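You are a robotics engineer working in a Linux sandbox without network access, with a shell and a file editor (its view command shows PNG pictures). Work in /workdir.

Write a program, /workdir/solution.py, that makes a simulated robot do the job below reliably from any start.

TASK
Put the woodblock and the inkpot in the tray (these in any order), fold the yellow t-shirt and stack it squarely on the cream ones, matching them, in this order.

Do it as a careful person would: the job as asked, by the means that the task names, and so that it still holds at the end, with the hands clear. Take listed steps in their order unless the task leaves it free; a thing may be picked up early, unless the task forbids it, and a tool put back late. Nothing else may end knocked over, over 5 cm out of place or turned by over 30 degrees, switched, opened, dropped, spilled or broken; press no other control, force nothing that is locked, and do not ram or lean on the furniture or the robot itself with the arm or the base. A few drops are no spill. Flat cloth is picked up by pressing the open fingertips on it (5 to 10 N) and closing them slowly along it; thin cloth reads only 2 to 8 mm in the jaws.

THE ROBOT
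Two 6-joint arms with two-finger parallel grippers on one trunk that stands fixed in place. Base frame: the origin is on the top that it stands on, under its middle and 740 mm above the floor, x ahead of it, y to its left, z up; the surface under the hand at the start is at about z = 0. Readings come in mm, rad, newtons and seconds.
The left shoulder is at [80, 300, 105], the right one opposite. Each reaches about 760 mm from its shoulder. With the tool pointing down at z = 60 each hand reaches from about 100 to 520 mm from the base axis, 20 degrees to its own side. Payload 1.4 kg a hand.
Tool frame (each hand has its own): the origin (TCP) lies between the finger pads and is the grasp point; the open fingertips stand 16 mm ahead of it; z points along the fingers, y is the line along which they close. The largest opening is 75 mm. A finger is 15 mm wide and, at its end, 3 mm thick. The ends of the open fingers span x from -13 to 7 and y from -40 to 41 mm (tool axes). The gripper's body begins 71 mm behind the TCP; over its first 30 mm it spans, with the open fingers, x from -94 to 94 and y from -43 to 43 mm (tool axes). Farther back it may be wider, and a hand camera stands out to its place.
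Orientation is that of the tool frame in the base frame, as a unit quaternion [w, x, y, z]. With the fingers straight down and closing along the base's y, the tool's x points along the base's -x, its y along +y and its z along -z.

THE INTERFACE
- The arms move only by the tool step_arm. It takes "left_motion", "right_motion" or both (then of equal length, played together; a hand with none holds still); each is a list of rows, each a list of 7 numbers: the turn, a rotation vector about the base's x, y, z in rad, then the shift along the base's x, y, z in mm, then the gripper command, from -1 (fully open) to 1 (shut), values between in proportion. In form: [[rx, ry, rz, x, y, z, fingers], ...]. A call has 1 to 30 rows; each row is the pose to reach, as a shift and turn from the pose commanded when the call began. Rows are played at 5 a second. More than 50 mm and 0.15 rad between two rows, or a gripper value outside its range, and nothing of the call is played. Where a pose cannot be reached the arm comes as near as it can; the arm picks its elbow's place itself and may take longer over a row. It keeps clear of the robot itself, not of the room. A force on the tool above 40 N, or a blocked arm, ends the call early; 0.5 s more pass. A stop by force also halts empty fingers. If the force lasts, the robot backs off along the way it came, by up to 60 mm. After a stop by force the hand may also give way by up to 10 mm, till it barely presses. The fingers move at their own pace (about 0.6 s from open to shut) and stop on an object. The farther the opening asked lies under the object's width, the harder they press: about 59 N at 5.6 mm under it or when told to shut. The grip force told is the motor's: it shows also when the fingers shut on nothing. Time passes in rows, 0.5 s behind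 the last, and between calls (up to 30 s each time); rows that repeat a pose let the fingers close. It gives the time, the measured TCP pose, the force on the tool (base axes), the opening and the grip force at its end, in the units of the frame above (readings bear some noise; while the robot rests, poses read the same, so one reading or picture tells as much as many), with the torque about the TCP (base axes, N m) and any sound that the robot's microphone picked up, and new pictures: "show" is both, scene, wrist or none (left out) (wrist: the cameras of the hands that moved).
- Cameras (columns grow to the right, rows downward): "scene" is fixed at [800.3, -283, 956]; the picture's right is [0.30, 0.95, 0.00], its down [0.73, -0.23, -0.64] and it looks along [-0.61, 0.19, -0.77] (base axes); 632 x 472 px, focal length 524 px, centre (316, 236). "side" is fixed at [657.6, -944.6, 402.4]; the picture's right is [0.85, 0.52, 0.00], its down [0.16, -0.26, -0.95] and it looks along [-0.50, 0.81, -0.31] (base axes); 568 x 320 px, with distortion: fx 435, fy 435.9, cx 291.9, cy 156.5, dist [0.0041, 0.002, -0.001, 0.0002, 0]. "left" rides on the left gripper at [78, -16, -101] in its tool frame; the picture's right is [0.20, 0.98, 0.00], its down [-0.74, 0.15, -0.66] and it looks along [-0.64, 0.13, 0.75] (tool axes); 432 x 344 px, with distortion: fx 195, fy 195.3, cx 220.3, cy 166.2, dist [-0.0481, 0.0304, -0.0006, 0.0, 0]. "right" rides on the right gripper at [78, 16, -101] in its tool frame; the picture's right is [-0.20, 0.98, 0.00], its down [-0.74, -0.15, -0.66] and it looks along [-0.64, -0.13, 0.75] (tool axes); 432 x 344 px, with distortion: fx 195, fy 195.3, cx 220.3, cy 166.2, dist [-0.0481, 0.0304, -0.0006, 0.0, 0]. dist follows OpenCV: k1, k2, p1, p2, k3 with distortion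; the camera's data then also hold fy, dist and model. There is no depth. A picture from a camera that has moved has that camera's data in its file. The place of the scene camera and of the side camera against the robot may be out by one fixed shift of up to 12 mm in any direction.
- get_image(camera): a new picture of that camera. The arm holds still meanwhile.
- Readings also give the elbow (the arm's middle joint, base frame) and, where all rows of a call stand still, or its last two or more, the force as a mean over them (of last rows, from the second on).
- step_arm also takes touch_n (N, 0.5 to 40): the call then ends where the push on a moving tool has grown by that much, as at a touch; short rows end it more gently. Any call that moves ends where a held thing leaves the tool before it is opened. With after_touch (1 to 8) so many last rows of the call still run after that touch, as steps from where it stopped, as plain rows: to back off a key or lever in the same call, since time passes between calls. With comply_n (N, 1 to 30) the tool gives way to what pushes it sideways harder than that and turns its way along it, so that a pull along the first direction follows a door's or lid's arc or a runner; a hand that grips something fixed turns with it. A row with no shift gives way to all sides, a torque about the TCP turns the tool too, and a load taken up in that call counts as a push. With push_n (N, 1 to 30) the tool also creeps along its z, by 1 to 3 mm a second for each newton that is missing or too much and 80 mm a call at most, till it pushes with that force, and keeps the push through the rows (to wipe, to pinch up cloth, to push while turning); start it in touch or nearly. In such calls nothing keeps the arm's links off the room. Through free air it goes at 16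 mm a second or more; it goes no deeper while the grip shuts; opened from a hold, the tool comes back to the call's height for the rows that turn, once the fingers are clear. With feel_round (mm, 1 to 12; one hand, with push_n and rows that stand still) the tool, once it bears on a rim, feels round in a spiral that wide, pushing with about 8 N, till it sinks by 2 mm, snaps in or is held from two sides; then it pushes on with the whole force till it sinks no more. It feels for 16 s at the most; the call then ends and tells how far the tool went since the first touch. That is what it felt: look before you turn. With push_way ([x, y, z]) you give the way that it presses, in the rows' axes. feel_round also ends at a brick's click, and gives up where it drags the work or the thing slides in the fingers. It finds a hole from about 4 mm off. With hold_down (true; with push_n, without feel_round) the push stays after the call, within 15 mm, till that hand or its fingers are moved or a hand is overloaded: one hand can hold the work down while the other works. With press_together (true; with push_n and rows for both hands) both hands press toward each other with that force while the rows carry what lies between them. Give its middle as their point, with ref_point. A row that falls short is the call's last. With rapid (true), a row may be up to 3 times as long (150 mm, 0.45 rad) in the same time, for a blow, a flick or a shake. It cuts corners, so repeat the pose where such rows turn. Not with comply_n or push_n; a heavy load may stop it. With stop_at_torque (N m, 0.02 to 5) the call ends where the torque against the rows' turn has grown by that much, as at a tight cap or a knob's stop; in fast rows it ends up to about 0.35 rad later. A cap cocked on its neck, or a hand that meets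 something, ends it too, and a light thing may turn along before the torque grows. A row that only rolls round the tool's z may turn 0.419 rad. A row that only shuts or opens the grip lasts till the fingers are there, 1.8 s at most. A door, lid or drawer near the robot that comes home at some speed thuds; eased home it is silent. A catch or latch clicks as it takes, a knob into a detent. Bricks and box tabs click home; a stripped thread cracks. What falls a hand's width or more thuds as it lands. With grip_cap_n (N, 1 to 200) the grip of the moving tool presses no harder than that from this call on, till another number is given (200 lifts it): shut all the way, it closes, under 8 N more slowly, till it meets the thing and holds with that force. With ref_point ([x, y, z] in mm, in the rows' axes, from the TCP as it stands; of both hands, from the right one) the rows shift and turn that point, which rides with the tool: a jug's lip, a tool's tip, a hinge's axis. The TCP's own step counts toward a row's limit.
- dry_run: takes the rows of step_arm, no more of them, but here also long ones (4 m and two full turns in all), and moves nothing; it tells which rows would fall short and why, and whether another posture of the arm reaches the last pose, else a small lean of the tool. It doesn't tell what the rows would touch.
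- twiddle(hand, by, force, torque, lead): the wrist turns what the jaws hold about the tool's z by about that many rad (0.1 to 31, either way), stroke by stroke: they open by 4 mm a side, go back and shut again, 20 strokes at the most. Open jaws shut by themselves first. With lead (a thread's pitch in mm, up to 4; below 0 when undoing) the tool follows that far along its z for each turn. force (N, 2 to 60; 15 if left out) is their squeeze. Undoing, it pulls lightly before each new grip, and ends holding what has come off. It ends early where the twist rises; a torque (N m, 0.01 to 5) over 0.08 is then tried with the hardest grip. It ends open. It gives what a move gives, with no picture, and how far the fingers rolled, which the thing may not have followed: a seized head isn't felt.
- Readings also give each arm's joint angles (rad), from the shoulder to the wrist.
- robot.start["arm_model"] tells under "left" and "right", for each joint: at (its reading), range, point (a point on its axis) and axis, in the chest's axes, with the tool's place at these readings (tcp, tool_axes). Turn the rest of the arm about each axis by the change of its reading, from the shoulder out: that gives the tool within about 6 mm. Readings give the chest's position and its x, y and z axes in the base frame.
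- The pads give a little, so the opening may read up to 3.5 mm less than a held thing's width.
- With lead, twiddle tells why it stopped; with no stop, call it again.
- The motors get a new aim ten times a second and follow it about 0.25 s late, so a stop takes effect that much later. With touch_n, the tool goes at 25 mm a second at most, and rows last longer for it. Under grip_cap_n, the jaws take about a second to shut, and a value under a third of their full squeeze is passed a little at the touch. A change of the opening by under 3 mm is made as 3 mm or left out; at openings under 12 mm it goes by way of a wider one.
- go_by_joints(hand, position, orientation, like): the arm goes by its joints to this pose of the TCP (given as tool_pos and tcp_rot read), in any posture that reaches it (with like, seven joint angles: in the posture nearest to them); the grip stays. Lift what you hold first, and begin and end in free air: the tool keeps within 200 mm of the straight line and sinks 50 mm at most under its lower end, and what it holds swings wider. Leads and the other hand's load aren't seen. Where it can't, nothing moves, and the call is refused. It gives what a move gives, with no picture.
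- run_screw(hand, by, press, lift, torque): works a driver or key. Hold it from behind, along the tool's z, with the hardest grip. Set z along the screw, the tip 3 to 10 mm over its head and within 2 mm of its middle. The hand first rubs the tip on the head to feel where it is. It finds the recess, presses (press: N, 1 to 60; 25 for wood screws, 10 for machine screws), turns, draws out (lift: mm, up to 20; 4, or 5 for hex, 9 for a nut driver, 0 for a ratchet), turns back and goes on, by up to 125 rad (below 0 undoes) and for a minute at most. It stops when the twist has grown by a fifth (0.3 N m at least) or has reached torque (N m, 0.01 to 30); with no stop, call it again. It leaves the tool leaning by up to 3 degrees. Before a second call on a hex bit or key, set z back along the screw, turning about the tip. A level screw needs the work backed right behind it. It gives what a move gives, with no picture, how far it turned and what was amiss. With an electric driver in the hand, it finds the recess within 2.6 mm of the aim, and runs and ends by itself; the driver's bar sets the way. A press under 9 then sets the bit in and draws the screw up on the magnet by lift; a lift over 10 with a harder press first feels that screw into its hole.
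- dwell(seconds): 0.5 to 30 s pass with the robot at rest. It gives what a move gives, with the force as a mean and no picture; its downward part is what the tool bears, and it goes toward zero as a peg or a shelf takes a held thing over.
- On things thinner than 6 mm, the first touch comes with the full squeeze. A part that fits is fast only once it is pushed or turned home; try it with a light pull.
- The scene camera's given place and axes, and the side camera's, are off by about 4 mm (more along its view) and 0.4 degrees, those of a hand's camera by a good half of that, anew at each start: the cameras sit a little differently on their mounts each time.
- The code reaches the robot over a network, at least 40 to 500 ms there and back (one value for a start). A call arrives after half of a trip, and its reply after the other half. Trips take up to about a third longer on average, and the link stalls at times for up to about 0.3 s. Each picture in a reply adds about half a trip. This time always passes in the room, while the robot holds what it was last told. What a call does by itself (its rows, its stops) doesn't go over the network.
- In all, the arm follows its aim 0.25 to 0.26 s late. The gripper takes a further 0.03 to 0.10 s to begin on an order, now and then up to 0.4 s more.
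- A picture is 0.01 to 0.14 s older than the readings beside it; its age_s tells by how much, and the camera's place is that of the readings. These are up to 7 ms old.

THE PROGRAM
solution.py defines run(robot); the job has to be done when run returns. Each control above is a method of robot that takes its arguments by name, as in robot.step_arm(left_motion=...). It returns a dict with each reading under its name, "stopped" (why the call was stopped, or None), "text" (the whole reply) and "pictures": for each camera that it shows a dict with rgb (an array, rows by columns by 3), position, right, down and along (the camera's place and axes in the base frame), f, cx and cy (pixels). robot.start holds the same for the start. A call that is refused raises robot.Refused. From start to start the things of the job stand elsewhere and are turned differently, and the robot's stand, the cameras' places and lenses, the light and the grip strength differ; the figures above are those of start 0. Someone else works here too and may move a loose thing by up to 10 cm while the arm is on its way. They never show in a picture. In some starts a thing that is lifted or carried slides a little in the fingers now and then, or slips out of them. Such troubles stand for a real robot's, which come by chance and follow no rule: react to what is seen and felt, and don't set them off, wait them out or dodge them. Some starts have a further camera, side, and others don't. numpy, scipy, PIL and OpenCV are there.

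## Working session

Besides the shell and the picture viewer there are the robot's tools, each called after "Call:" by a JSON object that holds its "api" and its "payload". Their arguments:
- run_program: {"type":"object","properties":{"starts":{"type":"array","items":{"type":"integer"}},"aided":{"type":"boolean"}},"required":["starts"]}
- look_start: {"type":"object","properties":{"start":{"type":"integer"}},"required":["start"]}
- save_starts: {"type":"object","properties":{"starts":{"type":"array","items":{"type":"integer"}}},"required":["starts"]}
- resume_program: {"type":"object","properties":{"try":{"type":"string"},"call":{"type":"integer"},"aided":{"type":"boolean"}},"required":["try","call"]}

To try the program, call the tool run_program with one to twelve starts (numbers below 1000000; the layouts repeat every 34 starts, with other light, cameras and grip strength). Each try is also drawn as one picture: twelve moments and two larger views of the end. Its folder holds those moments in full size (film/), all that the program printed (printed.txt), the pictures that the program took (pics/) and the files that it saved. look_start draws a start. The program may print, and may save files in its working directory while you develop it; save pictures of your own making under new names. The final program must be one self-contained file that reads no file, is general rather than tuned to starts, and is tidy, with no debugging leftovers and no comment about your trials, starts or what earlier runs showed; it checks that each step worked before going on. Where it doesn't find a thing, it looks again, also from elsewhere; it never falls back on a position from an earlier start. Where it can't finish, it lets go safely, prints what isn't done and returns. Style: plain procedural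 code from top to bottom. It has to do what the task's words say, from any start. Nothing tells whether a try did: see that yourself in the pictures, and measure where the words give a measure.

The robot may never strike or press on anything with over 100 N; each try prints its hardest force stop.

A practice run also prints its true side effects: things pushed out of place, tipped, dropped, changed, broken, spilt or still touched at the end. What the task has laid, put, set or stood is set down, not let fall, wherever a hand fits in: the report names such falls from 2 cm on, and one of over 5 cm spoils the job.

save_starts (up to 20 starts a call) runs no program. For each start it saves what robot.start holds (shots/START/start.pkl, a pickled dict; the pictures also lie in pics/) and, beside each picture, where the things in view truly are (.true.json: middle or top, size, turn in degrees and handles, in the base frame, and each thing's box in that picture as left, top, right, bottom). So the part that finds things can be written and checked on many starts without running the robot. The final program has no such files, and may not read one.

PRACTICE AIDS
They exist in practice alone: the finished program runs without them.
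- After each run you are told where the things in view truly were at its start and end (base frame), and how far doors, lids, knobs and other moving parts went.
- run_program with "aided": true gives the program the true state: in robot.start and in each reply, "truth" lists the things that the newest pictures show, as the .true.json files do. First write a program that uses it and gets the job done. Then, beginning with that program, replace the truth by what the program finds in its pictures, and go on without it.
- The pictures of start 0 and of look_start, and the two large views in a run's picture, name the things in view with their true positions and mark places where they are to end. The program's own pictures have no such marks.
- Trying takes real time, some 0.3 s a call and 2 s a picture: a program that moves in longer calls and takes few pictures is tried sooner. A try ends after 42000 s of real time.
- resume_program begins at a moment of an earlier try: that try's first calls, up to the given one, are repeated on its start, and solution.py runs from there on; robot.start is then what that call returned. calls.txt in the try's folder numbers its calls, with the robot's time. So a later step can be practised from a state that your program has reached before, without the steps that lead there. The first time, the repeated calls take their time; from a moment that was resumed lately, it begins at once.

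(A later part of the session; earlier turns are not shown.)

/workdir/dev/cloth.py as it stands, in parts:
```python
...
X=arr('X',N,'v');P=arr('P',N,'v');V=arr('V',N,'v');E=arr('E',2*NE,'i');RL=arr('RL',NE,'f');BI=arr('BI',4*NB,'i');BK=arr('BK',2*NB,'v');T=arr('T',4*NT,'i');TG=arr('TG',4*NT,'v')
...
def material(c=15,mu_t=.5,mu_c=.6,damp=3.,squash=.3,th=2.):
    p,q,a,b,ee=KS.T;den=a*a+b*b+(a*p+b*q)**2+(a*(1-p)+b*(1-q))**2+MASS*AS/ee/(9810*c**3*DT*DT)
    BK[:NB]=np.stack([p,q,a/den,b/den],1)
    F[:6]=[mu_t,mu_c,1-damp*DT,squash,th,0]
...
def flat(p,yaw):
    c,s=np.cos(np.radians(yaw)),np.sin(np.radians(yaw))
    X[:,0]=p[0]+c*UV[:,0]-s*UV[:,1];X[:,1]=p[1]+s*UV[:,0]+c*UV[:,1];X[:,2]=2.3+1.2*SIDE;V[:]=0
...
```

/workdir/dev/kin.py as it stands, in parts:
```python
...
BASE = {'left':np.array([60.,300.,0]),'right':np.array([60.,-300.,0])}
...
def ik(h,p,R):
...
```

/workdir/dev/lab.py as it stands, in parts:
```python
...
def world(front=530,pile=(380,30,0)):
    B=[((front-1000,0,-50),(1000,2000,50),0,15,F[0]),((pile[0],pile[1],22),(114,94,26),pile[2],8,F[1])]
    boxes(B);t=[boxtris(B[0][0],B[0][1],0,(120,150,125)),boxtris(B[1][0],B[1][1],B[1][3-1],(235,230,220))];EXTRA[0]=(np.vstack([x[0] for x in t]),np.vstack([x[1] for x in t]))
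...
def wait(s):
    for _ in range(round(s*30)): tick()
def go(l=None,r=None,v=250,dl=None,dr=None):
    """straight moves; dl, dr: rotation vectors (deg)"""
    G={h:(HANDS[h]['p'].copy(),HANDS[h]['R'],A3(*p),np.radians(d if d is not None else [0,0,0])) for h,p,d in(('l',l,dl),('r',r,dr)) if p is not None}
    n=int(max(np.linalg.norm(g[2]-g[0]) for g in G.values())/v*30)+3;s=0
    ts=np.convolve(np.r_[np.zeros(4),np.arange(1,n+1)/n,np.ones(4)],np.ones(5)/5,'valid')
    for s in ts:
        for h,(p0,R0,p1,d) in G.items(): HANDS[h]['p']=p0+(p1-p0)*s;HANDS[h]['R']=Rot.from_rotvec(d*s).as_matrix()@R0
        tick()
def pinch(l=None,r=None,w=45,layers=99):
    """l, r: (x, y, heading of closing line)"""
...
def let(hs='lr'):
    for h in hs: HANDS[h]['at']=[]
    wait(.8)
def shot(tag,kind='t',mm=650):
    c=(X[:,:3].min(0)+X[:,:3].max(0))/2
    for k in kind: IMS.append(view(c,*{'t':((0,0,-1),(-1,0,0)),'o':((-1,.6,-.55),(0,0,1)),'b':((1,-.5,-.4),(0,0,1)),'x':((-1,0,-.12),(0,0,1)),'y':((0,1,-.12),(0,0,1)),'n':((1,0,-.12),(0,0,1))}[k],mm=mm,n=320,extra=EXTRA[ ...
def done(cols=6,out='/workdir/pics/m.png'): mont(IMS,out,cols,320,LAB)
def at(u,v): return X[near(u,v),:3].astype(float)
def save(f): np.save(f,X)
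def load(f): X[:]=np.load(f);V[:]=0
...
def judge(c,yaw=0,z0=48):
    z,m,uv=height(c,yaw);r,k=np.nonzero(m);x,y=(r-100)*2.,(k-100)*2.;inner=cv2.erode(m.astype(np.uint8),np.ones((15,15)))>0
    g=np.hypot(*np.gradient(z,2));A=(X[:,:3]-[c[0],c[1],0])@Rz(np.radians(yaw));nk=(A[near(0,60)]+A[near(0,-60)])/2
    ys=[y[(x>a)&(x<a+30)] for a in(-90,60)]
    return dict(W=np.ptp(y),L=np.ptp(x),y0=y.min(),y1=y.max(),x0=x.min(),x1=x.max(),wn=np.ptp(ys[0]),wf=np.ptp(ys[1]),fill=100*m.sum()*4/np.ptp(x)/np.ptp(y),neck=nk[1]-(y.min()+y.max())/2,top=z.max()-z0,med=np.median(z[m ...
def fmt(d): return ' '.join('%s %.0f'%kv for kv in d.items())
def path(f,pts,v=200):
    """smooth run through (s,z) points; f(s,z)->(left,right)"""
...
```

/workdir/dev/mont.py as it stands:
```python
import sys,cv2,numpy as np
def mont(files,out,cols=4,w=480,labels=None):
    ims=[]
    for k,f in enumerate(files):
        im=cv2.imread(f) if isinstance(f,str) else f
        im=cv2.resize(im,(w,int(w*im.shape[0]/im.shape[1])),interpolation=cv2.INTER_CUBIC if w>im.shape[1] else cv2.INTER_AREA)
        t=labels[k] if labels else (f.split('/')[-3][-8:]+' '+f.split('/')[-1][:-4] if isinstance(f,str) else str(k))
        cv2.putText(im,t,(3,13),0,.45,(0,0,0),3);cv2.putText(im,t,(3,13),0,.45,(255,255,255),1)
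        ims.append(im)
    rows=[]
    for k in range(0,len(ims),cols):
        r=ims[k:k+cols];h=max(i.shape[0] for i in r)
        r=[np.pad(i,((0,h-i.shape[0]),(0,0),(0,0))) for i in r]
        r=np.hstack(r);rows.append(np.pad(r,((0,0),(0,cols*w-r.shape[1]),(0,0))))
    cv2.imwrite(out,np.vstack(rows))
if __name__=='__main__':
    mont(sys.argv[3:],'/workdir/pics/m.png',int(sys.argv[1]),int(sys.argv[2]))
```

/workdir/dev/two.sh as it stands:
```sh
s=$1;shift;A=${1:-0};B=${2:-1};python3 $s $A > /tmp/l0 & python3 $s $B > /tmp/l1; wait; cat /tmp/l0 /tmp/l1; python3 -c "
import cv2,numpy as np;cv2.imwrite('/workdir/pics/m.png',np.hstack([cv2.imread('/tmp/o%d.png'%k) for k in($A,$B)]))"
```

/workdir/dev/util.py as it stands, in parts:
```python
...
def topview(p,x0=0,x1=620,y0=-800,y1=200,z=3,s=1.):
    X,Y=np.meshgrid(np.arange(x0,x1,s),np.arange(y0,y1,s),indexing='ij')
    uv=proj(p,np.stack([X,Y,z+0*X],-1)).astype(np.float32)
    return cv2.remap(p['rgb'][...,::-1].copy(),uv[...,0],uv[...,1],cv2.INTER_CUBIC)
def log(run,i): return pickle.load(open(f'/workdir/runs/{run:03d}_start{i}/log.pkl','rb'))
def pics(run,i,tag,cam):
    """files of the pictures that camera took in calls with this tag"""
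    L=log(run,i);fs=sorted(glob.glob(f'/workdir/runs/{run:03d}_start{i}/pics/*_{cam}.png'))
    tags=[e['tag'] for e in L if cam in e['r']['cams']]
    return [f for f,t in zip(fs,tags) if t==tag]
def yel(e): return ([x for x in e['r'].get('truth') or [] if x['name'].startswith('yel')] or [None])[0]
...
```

View /workdir/start0/pics/000_scene.png

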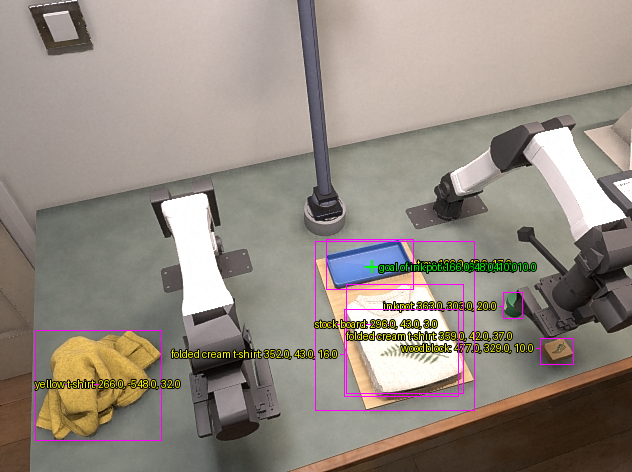

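```bash
cd /workdir; cat shots/0/pics/000_scene.true.json | python3 -c "
import json,sys
d=json.load(sys.stdin)
for k,v in d.items():
    if k!='things': print(k,v)
for x in d['things']: print(x)
"; head -c 3000 truths.txt; ls runs runs/004_start0 runs/004_start0/pics
```

```text
time_s 0.0
{'name': 'woodblock', 'centre': [477.0, 329.0, 10.0], 'size': [48.0, 36.0, 20.0], 'yaw': -90.0, 'tilt': 0, 'foot_top_z': [0.0, 20.0], 'box': [540, 338, 573, 364]}
{'name': 'tray', 'top': [166.0, 48.0, 10.0], 'size': [170.0, 76.0], 'yaw': 88.0}
{'name': 'inkpot', 'centre': [363.0, 303.0, 20.0], 'size': [42.0, 42.0, 40.0], 'yaw': -81.0, 'tilt': 0, 'foot_top_z': [0.0, 40.0], 'box': [503, 292, 522, 318]}
{'name': 'yellow t-shirt', 'centre': [266.0, -548.0, 32.0], 'corners': [[353.0, -620.0, 3.0], [245.0, -423.0, 8.0], [179.0, -485.0, 2.0], [314.0, -661.0, 4.0]], 'top_z': 111.0, 'own_corners': [[344.0, -561.0, 1.0], [272.0, -554.0, 1.0], [239.0, -441.0, 1.0], [303.0, -635.0, 1.0]], 'lies_open': 0.2, 'neck': [189.0, -509.0, 5.0], 'box': [35, 330, 161, 440]}
{'name': 'folded cream t-shirt', 'centre': [359.0, 42.0, 37.0], 'size': [189.0, 229.0, 21.0], 'yaw': 88.0, 'tilt': 0, 'foot_top_z': [27.0, 48.0], 'box': [346, 284, 463, 393]}
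{'name': 'folded cream t-shirt', 'centre': [352.0, 43.0, 16.0], 'size': [189.0, 229.0, 21.0], 'yaw': 87.0, 'tilt': 0, 'foot_top_z': [4.0, 28.0], 'box': [344, 309, 458, 396]}
{'name': 'stock board', 'centre': [296.0, 43.0, 3.0], 'size': [220.0, 360.0, 6.0], 'yaw': 88.0, 'tilt': 0, 'foot_top_z': [0.0, 6.0], 'box': [315, 241, 474, 410]}
{'name': 'tray', 'centre': [166.0, 48.0, 17.0], 'size': [180.0, 85.0, 22.0], 'yaw': 88.0, 'tilt': 0, 'foot_top_z': [6.0, 28.0], 'box': [326, 239, 413, 289]}
{'name': 'purple block', 'centre': [350.0, 655.0, 12.0], 'size': [72.0, 54.0, 23.0], 'yaw': -178.0, 'tilt': 0, 'foot_top_z': [0.0, 23.0]}
0 cam [ 800.3 -283.   956. ] ['scene', 'right', 'left', 'side'] [399.4, 296.4, 101.2] [398.8, -296.2, 119.0] [-0.1, 0.0, 104.9]
    {'name': 'woodblock', 'centre': [477.0, 329.0, 10.0], 'size': [48.0, 36.0, 20.0], 'yaw': -90.0, 'foot_top_z': [0.0, 20.0]}
    {'name': 'tray', 'top': [166.0, 48.0, 10.0], 'size': [170.0, 76.0], 'yaw': 88.0}
    {'name': 'inkpot', 'centre': [363.0, 303.0, 20.0], 'size': [42.0, 42.0, 40.0], 'yaw': -81.0, 'foot_top_z': [0.0, 40.0]}
    {'name': 'yellow t-shirt', 'centre': [266.0, -548.0, 32.0], 'top_z': 111.0, 'own_corners': [[344.0, -561.0, 1.0], [272.0, -554.0, 1.0], [239.0, -441.0, 1.0], [303.0, -635.0, 1.0]], 'lies_open': 0.2, 'neck': [189.0, -509.0, 5.0]}
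    {'name': 'folded cream t-shirt', 'centre': [359.0, 42.0, 37.0], 'size': [189.0, 229.0, 21.0], 'yaw': 88.0, 'foot_top_z': [27.0, 48.0]}
    {'name': 'folded cream t-shirt', 'centre': [352.0, 43.0, 16.0], 'size': [189.0, 229.0, 21.0], 'yaw': 87.0, 'foot_top_z': [4.0, 28.0]}
    {'name': 'stock board', 'centre': [296.0, 43.0, 3.0], 'size': [220.0, 360.0, 6.0], 'yaw': 88.0, 'foot_top_z': [0.0, 6.0]}
    {'name': 'tray', 'centre': [166.0, 48.0, 17.0], 'size': [180.0, 85.0, 22.0], 'yaw': 88.0, 'foot_top_z': [6.0, 28.0]}
    {'name': 'purple block', 'centre': [350.0, 655.0, 12.0], 'size': [72.0, 54.0, 23.0], 'yaw': -178.0, 'foot_top_z': [0.0, 23.0]}
1 cam [673.5 773.8 830.9] ['scene', 'right', 'left', 'side'] [230.3, 613.6, 111.6] [398.0, -296.6, 120.2] [0.1, 0.2, 105.1]
    {'name': 'woodblock', 'centre': [525.0, 487.0, 10.0], 'size': [48.0, 36.0, 20.0], 'yaw': -99.0, 'foot_top_z': [0.0, 20.0]}
    {'name': 'tray', 'top': [247.0, 291.0, 10.0], 'size': [170.0, 76.0], 'yaw': 71.0}
    {'name': 'inkpot', 'centre': [369.0, 470.0, 20.0], 'size': [42.0, 42.0, 40.0], 'yaw': -79.0, 'foot_top_z': [0.0, 40.0]}
    {'name': 'yellow t-shirt', 'centre': [354.0, -316.0, 32.0], 'top_z': 111.0, 'own_corners': [[433.0, -307.0, 1.0], [361.0, -319.0, 1.0], [300.0, -219.0, 1.0], [413.0, -390.0, 1.0]], 'lies_open': 0.2, 'neck': [270.0, -297.0, 5.0]}
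    {'name': 'address label', 'centre': [265.0, 915.0, 75.0], 'size': [76.0, 114.0, 0.0], 'yaw': 90.0, 'foot_top_z': [75.0, 76.0]}
    {'name': 'purple block', 'centre': [400.0, 855.0, 12.0], 'size': [72.0, 54.0, 23.0], 'yaw': -178.0, 'foot_top_z': [0.0, 23.0]}
    {'name': 'label feeder', 'centre': [239.0, 915.0, 38.0], 'size': [120.0, 118.0, 75.0], 'yaw': 90.0, 'foot_top_z': [0.0, 75.0]}
    {'name': 'tray', 'centre': [247.0, 291.0, 17.0], 'size': [180.0, 85.0, 22.0], 'yaw': 71.0, 'foot_top_z': [6.0, 28.0]}
    {'name': 'stock board', 'centre': [370.0, 249.0, 3.0], 'size': [220.0, 360.0, 6.0], 'yaw': 71.0, 'foot_top_z': [0.0, 6.0]}
    {'name': 'folded cream t-shirt', 'centre': [431.0, 231.0, 37.0], 'size': [189.0, 229.0, 21.0], 'yaw': 72.0, 'foot_top_z': [27.0, 48.0]}
    {'name': 'folded cream t-shirt', 'centre': [425.0, 232.0, 16.0], 'size': [189.0, 229.0, 21.0], 'yaw': 71.0, 'foot_top_z': [4.0, 28.0]}
2 cam [ 953.5 -460.1  645. ] ['scruns:
003_start8
004_start0
004_start1
004_start10
004_start15
004_start17
004_start19
004_start22
004_start24
004_start28
004_start29
004_start6
004_start8

runs/004_start0:
calls.txt
film
film.png
log.pkl
pics
printed.txt
solution.py

runs/004_start0/pics:
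000_left.json
000_left.png
000_right.json
000_right.png
000_scene.json
000_scene.png
000_side.json
000_side.png
001_left.json
001_left.png
001_right.json
001_right.png
001_scene.json
001_scene.png
002_right.json
002_right.png
003_right.json
003_right.png
005_scene.json
005_scene.png
006_right.json
006_right.png
006_scene.json
006_scene.png
007_left.json
007_left.png
007_right.json
007_right.png
008_left.json
008_left.png
008_right.json
008_right.png
008_scene.json
008_scene.png
009_left.json
009_left.png
009_right.json
009_right.png
009_scene.json
009_scene.png
010_side.json
010_side.png
011_left.json
011_left.png
011_right.json
011_right.png
011_scene.json
011_scene.png
012_side.json
012_side.png
013_scene.json
013_scene.png
014_left.json
014_left.png
014_right.json
014_right.png
014_scene.json
014_scene.png
015_left.json
015_left.png
015_right.json
015_right.png
015_scene.json
015_scene.png
016_side.json
016_side.png
```

```bash
cd /workdir; cat > /tmp/v.py <<'E'
import sys;sys.path.insert(0,'dev')
from util import *;from mont import mont
np.set_printoptions(precision=0,suppress=True)
ims=[];lab=[]
for i in (19,0,22,6,15,17,28,24):
    f=pics(4,i,'letC','scene')
    if not f: continue
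    p=load(f[-1]);L=log(4,i);e=[e for e in L if e['tag']=='letC'][-1];y=yel(e)
    im=topview(p,0,620,-750,50,z=5)
    if y:
        for k,c in enumerate(y['own_corners']): cv2.putText(im,'ABCD'[k],(int(c[1]+750),int(c[0])),0,.6,(0,0,255),2)
        c=y['neck'];cv2.circle(im,(int(c[1]+750),int(c[0])),4,(255,0,0),-1)
        print(i,y['centre'],y['own_corners'],y['neck'],[e['cmd']['right']['p'] for e in L if e['tag'] in('toC','dragC')])
    for x in range(0,620,100): cv2.line(im,(0,x),(8,x),(0,0,0),2)
    for yy in range(-700,50,100): cv2.line(im,(yy+750,0),(yy+750,8),(0,0,0),2)
    ims.append(im);lab.append(str(i))
mont(ims,'pics/m.png',3,640,lab)
E
python3 /tmp/v.py
```

```text
19 [304.0, -300.0, 19.0] [[392.0, -364.0, 2.0], [321.0, -334.0, 2.0], [226.0, -109.0, 9.0], [365.0, -449.0, 1.0]] [206.0, -297.0, 4.0] [array([ 260., -279.,   32.]), array([ 220., -100.,   24.])]
0 [245.0, -316.0, 17.0] [[291.0, -459.0, 2.0], [231.0, -326.0, 1.0], [223.0, -123.0, 10.0], [184.0, -487.0, 1.0]] [245.0, -267.0, 1.0] [array([ 236., -446.,   32.]), array([ 220., -143.,   24.])]
22 [210.0, -426.0, 18.0] [[272.0, -552.0, 2.0], [228.0, -481.0, 1.0], [223.0, -212.0, 8.0], [201.0, -631.0, 1.0]] [109.0, -402.0, 2.0] [array([ 163., -448.,   32.]), array([ 220., -227.,   24.])]
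6 [216.0, -448.0, 16.0] [[268.0, -597.0, 2.0], [212.0, -491.0, 5.0], [228.0, -221.0, 16.0], [156.0, -650.0, 1.0]] [129.0, -394.0, 2.0] [array([ 172., -493.,   32.]), array([ 220., -232.,   24.])]
15 [264.0, -308.0, 20.0] [[378.0, -431.0, 4.0], [280.0, -325.0, 1.0], [230.0, -130.0, 6.0], [253.0, -486.0, 1.0]] [257.0, -236.0, 2.0] [array([ 266., -402.,   32.]), array([ 220., -143.,   24.])]
17 [222.0, -384.0, 17.0] [[275.0, -514.0, 2.0], [228.0, -424.0, 6.0], [226.0, -172.0, 9.0], [192.0, -613.0, 6.0]] [120.0, -366.0, 2.0] [array([ 176., -488.,   32.]), array([ 220., -188.,   24.])]
28 [251.0, -416.0, 18.0] [[322.0, -514.0, 2.0], [257.0, -459.0, 4.0], [226.0, -196.0, 9.0], [267.0, -593.0, 1.0]] [151.0, -391.0, 2.0] [array([ 191., -429.,   32.]), array([ 220., -196.,   24.])]
24 [230.0, -298.0, 17.0] [[259.0, -463.0, 9.0], [189.0, -326.0, 3.0], [212.0, -112.0, 3.0], [146.0, -481.0, 2.0]] [234.0, -264.0, 2.0] [array([ 162., -421.,   32.]), array([ 220., -130.,   24.])]
```

View /workdir/pics/m.png

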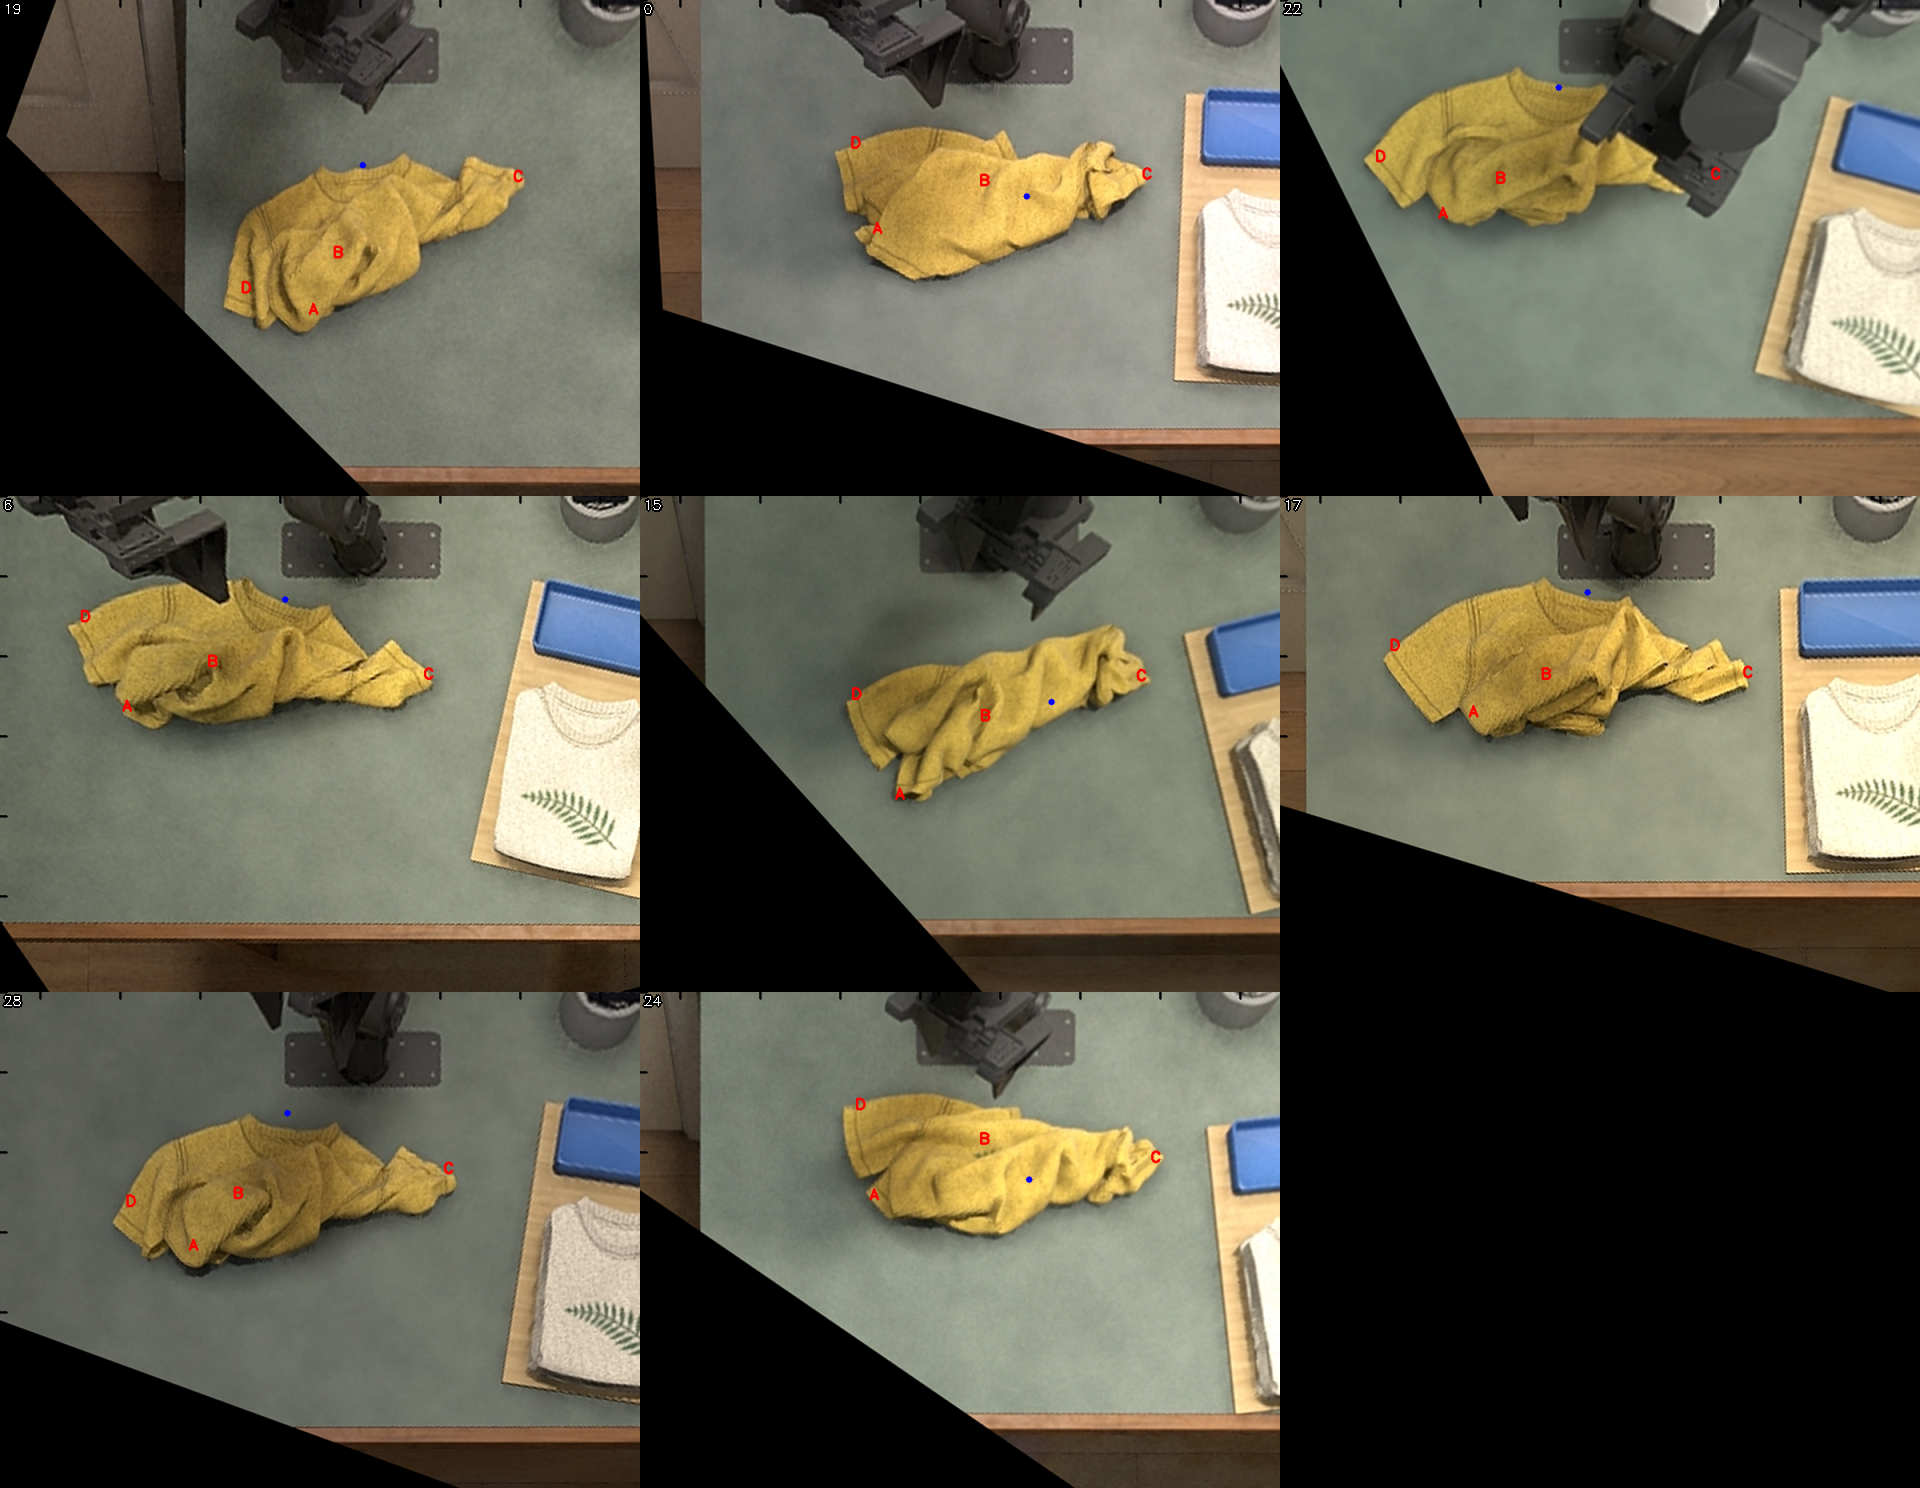

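```bash
cd /workdir/dev; cat two.sh; cat > t5.py <<'E'
from lab import *
import sys,os
MAT=[(15,.5,.6),(13,.8,.4),(17,.4,.8)];mi=int(sys.argv[1]);mat=MAT[mi];material(*mat);px,py=380,130;world(900,(px,py,0))
f='/tmp/G%d.npy'%mi
if not os.path.exists(f):
    flat((150,-330),0);wait(.8);u,v=34,100
    pinch((*at(u,v)[:2],0),(*at(u,-v)[:2],0),w=40);sep=2*v+3
    F2=lambda s,z,t=0:((230+s,-330+sep/2,z),(230+s,-330-sep/2,z),(0,-t,0))
    go(*F2(100,460)[:2],dl=(0,-40,0),dr=(0,-40,0));go(*F2(-60,440)[:2]);wait(.7)
    path(F2,[(-60,440,0),(-25,402,0),(200,185,0),(205,175,0),(10,30,-40),(0,22,-40)],220);let();save(f)
for name,(hl,inl,hr,inr,w) in eval(open('/tmp/var.txt').read()).items():
    load(f);x0,x1=at(0,60)[0],X[:,0].max();yc=at(100,0)[1]
    pinch((x1-inl,yc+88,hl),(x0+inr,yc+88,hr),w=w);d=x1-inl-x0-inr;xn=px-112+inr;xf=xn+d
    go((x1-inl,yc,380),(x0+inr,yc,380));go((xf,py+90,410),(xn,py+90,410));wait(1);shot('hang','x',500)
    F2=lambda s,z,t=0:((xf,py+s,48+z),(xn,py+s,48+z))
    path(F2,[(90,362,0),(70,335,0),(-100,180,0),(64,35,0),(66,28,0)],200)
    let();shot(name,'tx',330);print(mi,name,fmt(judge((px,py))))
done(3,'/tmp/o%d.png'%mi)
E
echo "{'side':(90,27,90,38,45),'ax':(0,27,90,38,45),'ax edge':(0,16,90,45,40),'diag45':(45,27,90,45,45),'diag-45':(45,27,45,45,45)}" > /tmp/var.txt; time bash two.sh t5.py
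```

```text
s=$1;shift;A=${1:-0};B=${2:-1};python3 $s $A > /tmp/l0 & python3 $s $B > /tmp/l1; wait; cat /tmp/l0 /tmp/l1; python3 -c "
import cv2,numpy as np;cv2.imwrite('/workdir/pics/m.png',np.hstack([cv2.imread('/tmp/o%d.png'%k) for k in($A,$B)]))"
0 side W 194 L 228 y0 -92 y1 102 x0 -118 x1 110 wn 186 wf 186 fill 92 neck 6 top 43 med 24 sd 7 steep 2
0 ax W 216 L 224 y0 -112 y1 104 x0 -110 x1 114 wn 204 wf 214 fill 92 neck -18 top 47 med 23 sd 6 steep 8
0 ax edge W 212 L 228 y0 -102 y1 110 x0 -108 x1 120 wn 194 wf 208 fill 91 neck -18 top 48 med 23 sd 7 steep 2
0 diag45 W 210 L 226 y0 -104 y1 106 x0 -112 x1 114 wn 194 wf 206 fill 90 neck -19 top 53 med 22 sd 8 steep 11
0 diag-45 W 222 L 220 y0 -110 y1 112 x0 -108 x1 112 wn 206 wf 216 fill 90 neck -16 top 50 med 25 sd 9 steep 13
1 side W 200 L 214 y0 -102 y1 98 x0 -114 x1 100 wn 192 wf 188 fill 93 neck -4 top 50 med 22 sd 6 steep 9
1 ax W 216 L 218 y0 -104 y1 112 x0 -112 x1 106 wn 196 wf 210 fill 90 neck -19 top 50 med 22 sd 7 steep 19
1 ax edge W 214 L 214 y0 -112 y1 102 x0 -108 x1 106 wn 196 wf 212 fill 92 neck -25 top 47 med 22 sd 7 steep 7
1 diag45 W 226 L 222 y0 -106 y1 120 x0 -112 x1 110 wn 196 wf 224 fill 85 neck -24 top 47 med 22 sd 8 steep 8
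1 diag-45 W 222 L 210 y0 -112 y1 110 x0 -104 x1 106 wn 206 wf 220 fill 92 neck -16 top 45 med 22 sd 9 steep 16
real	1m16.518s
user	2m28.855s
sys	0m0.631s
```

View /workdir/pics/m.png

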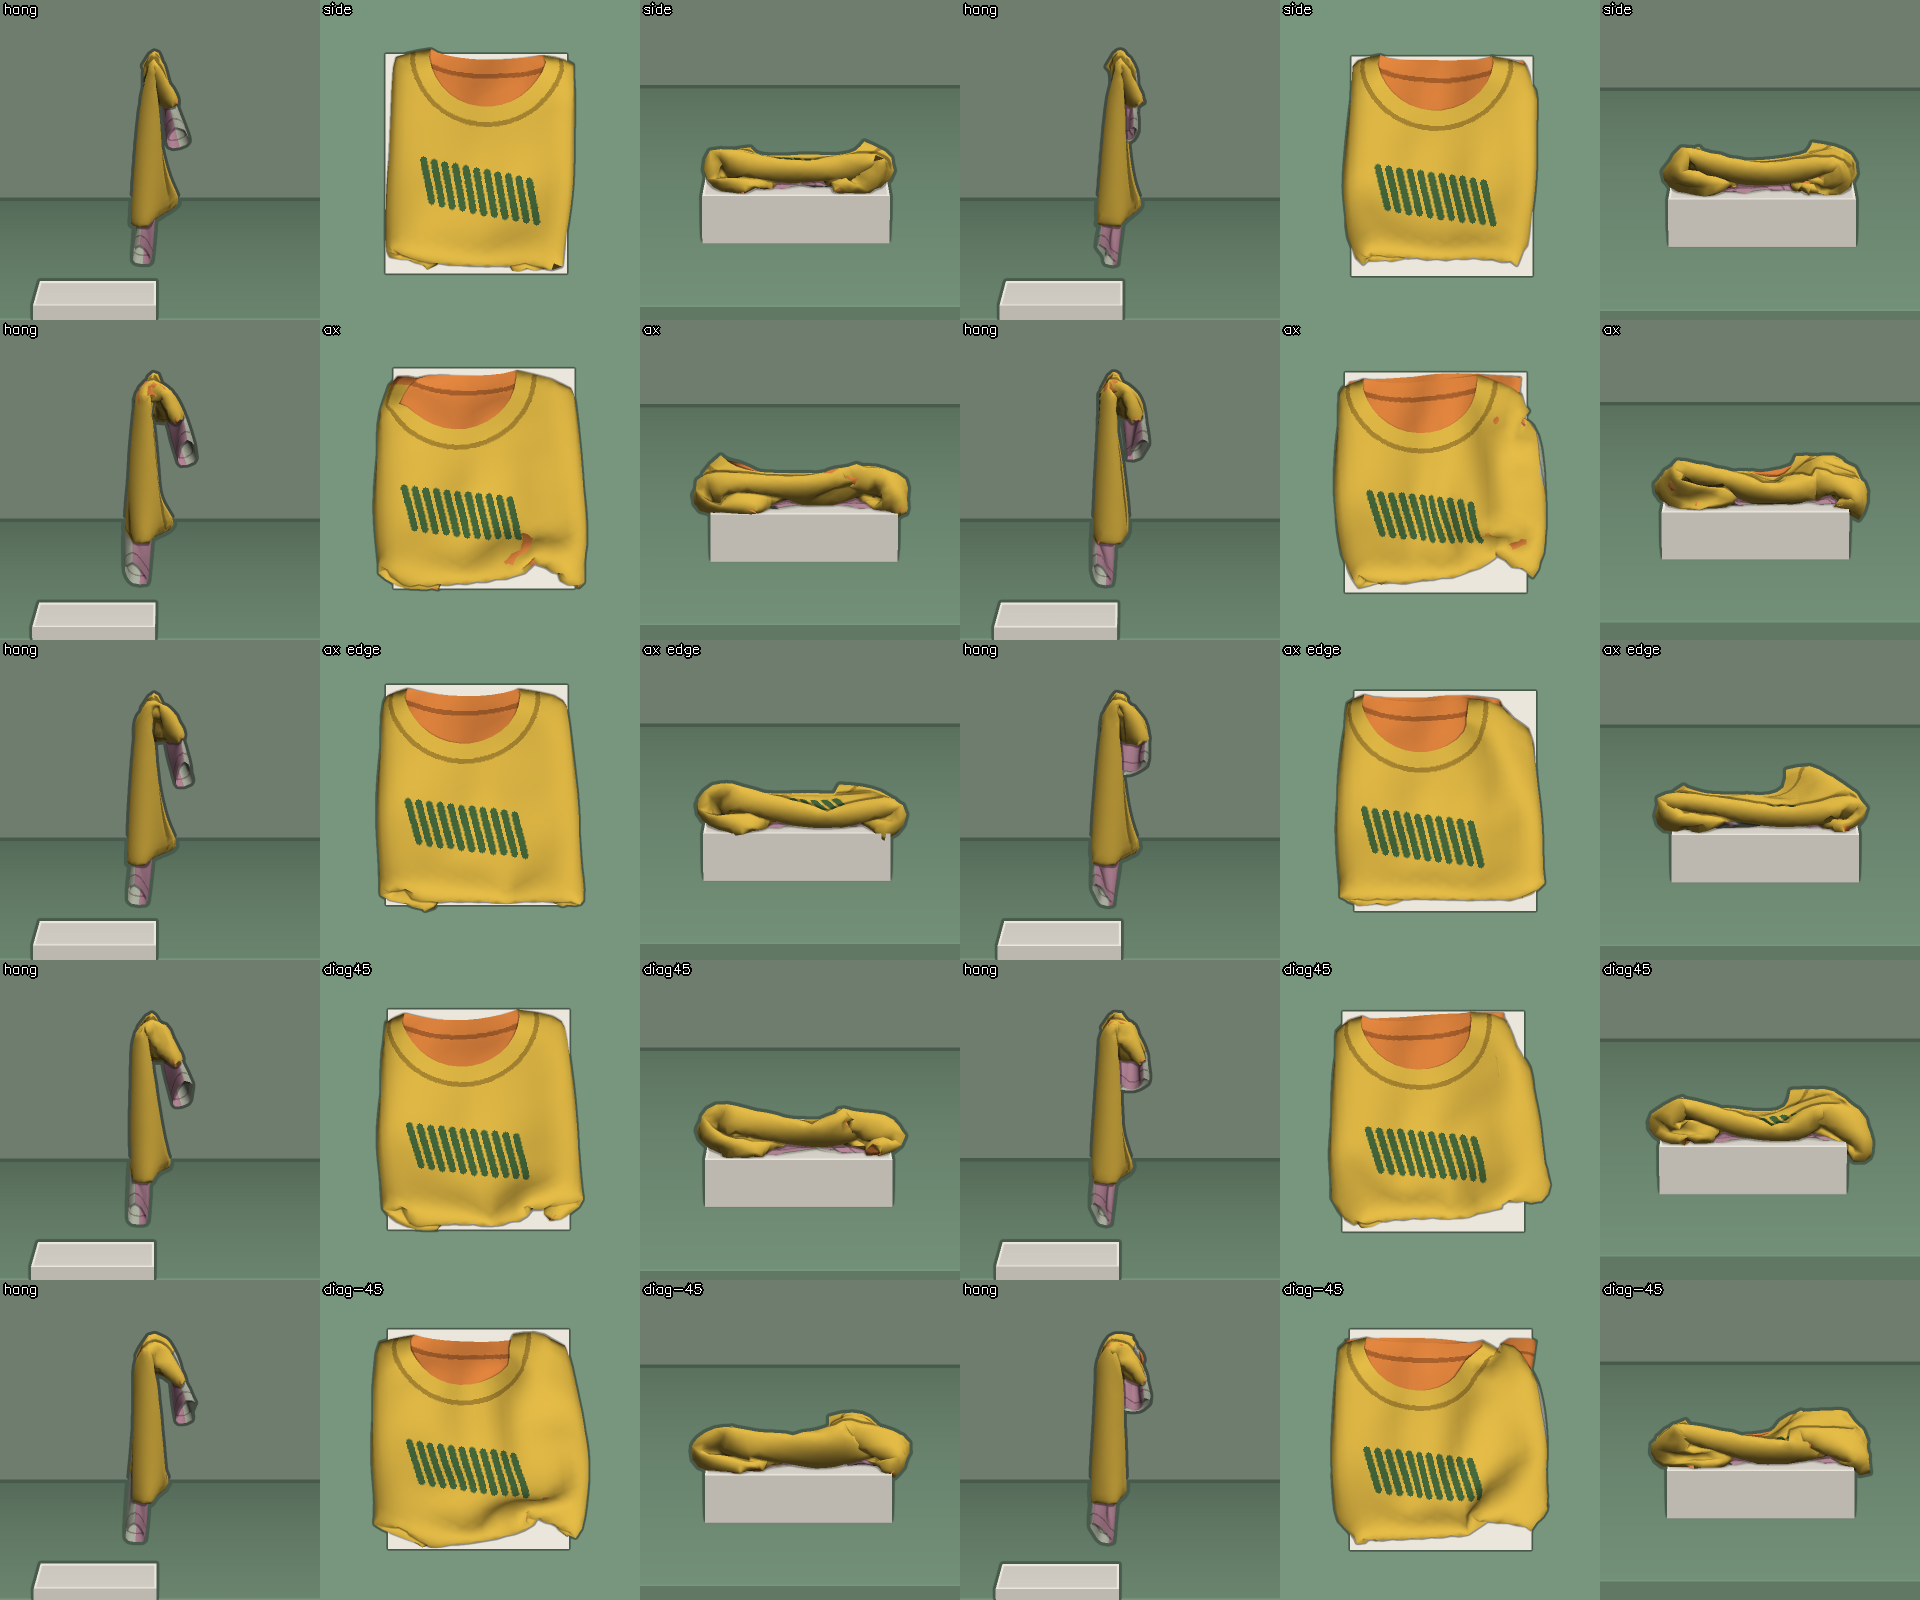

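```bash
cd /workdir
cat > /tmp/v.py <<'E'
import sys;sys.path.insert(0,'dev')
from util import *;from mont import mont;from kin import *
np.set_printoptions(precision=2,suppress=True,linewidth=150)
fs=[]
for i in (19,22,6): fs+=pics(4,i,'toC','right')+pics(4,i,'toCD','left')+pics(4,i,'toCD','right')+pics(4,i,'stretch','scene')
mont(fs,'pics/m.png',4,432)
for i in (19,22,6,8):
    for e in log(4,i):
        if not isinstance(e['args'],dict) or 'pinch' in e['tag'] or 'let' in e['tag']: continue
        for h in BASE:
            if h+'_motion' in e['args']:
                c=e['cmd'][h];q=ik(h,c['p'],c['R'])[0];m=np.array(e['r'][h+'_joint angles']);p=np.array(e['r'][h+'_tool_pos'])
                print(i,e['tag'][:5],h[0],c['p'].round(),(p-c['p']).round(),np.degrees(ik(h,p,Rot.from_quat(np.roll(e['r'][h+'_tcp_rot'],-1)).as_matrix())[0]-q).round(1))
E
python3 /tmp/v.py
```

```text
19 look l [300. 150. 200.] [-1.  0. -0.] [ 0.1 -0.3  0.4 -0.2  0.2  0.1]
19 look r [ 274. -361.  260.] [-2.  1.  0.] [-0.  -0.1 -0.2  0.5 -0.2 -0.7]
19 toC r [ 260. -279.   32.] [4. 0. 3.] [-0.   0.2 -1.   0.5 -0.1  0.1]
19 dragC r [ 220. -100.   24.] [ 5. -0. -1.] [-0.9  0.7 -0.6 -0.4  0.  -1.4]
19 toCD l [ 226. -109.   32.] [-1.  6. -7.] [ 0.2 -2.   5.2 -3.  -0.   0.3]
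19 toCD r [ 371. -460.   32.] [ 2. -2. -2.] [-0.1  0.7 -0.7 -0.1  0.1 -0.2]
19 lift l [430.  -7. 520.] [  3.   7. -26.] [ 1.5 -6.3 15.  -7.   1.6 -0.2]
19 lift r [ 430. -337.  520.] [  3.  -2. -17.] [-0.8 -5.8 13.6 -7.  -1.1  0.1]
19 stret l [430.  38. 520.] [  0.   4. -25.] [ 1.  -8.3 19.  -9.7  1.6 -0.2]
19 stret r [ 430. -382.  520.] [  3.   1. -14.] [-0.3 -4.5 10.7 -5.6 -1.   0.7]
19 lay l [167.  36.  33.] [0. 0. 0.] [0. 0. 0. 0. 0. 0.]
19 lay r [ 178. -394.   55.] [0. 0. 0.] [0. 0. 0. 0. 0. 0.]
22 look l [300. 150. 200.] [ 0. -1. -1.] [ 0.1 -0.2  0.4 -0.4  0.3  0.3]
22 look r [ 171. -515.  260.] [-1.  1. -2.] [ 0.2 -0.5  0.8 -0.3  0.7  0.5]
22 toC r [ 163. -448.   32.] [1. 0. 1.] [-0.2 -0.4  0.   0.  -0.6 -0.1]
22 dragC r [ 220. -227.   24.] [-0. -0. -2.] [ 0.2  0.1  0.5 -0.7  0.2 -0.6]
22 toCD l [ 223. -212.   32.] [ 1. -1. -2.] [-0.  -0.1  0.8 -1.1 -0.4 -0. ]
22 toCD r [ 223. -652.   32.] [-1.  1. -1.] [-0.  -0.6  1.2 -0.9 -0.   0.1]
22 lift l [430. -85. 520.] [  1.  -6. -32.] [-0.3 -5.2 14.8 -7.6  0.3  0.3]
22 lift r [ 430. -415.  520.] [ -1.   0. -10.] [ 0.1 -4.2  9.  -4.6  0.3 -0.1]
22 stret l [430. -31. 520.] [  3.  -5. -28.] [-0.1 -5.9 15.9 -8.6  0.4 -0.2]
22 stret r [ 430. -469.  520.] [-1.  2. -9.] [ 0.3 -4.3  9.  -4.6  0.6  0.5]
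22 lay l [ 135. -197.   26.] [16. -3.  1.] [ 1.1 -4.2  7.8 -6.6 -1.9 -0.1]
22 lay r [ 135. -635.   26.] [ 1.  1. -7.] [ 0.2 -0.   1.6 -1.9  0.   0. ]
6 look l [300. 150. 200.] [ 2. -0. -2.] [ 0.3  0.2  0.4 -0.6  0.6  0.7]
6 look r [ 168. -562.  260.] [ 1. -4. -5.] [-0.1 -0.   1.4 -1.7 -0.1 -0.2]
6 toC r [ 172. -493.   32.] [ 2. -1. -2.] [ 0.3  0.3  0.1 -0.7 -0.2  0.1]
6 dragC r [ 220. -232.   24.] [ 5.  1. -1.] [ 0.1  0.9 -0.4 -1.   0.1 -0.8]
6 toCD l [ 228. -221.   32.] [-2.  2. -2.] [-0.2 -1.4  3.1 -1.9 -0.2 -0.1]
6 toCD r [ 156. -650.   32.] [-0.  4. -5.] [-0.1 -0.7  2.2 -1.6 -0.3 -0.2]
6 lift l [430. -85. 520.] [ -1.   1. -25.] [ 0.3 -6.1 14.5 -7.   0.8 -0.1]
6 lift r [ 430. -415.  520.] [ -1.   5. -10.] [ 1.3 -3.9  8.  -3.6  1.7  0.5]
6 stret l [430. -37. 520.] [ -2.  -4. -23.] [-0.3 -6.6 16.1 -8.4  0.6 -0.4]
6 stret r [ 430. -463.  520.] [ -1.   6. -12.] [ 1.  -5.5 11.1 -5.   1.   0.8]
6 shake l [430. -52. 520.] [ -2.  -4. -27.] [-0.4 -5.6 14.2 -6.8  0.2 -0.1]
6 shake r [ 430. -448.  520.] [-1.  5. -9.] [ 0.9 -3.4  6.9 -2.9  0.8  0.2]
6 lay l [ 135. -202.   26.] [ 8. -2. -1.] [ 0.8 -3.3  6.8 -5.5 -0.5 -0.3]
6 lay r [ 135. -629.   26.] [ 4.  5. -4.] [ 0.6 -1.3  2.8 -2.3 -0.6  0.1]
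8 look l [300. 150. 200.] [ 6. -3. -2.] [ 0.1  0.6 -0.3 -1.1  0.   0.2]
8 look r [ 240. -223.  260.] [ 0. -0.  0.] [-0.3  0.1 -0.1  0.1 -0.1  0.3]
8 toCD l [ 245. -106.   32.] [-0.  1.  4.] [ 0.1 -0.6  0.2  0.2  0.2  0.2]
8 toCD r [ 317. -305.   32.] [2. 1. 1.] [ 0.3  0.1 -0.5  0.1  0.  -0.1]
8 lift l [430.  15. 520.] [  0.  -2. -28.] [-0.  -7.7 18.4 -9.3  0.3 -0.1]
8 lift r [ 430. -315.  520.] [  0.   1. -12.] [ 0.4 -3.2  7.4 -3.2  0.6  0.3]
8 stret l [430.  65. 520.] [  1.  -4. -25.] [-0.1 -6.3 15.7 -8.4  0.5 -0.6]
8 stret r [ 430. -365.  520.] [  1.   3. -11.] [ 0.5 -3.2  7.3 -3.3  0.1  0.2]
8 lay l [166.  48.  37.] [0. 0. 0.] [0. 0. 0. 0. 0. 0.]
8 lay r [ 182. -380.   64.] [0. 0. 0.] [0. 0. 0. 0. 0. 0.]
```

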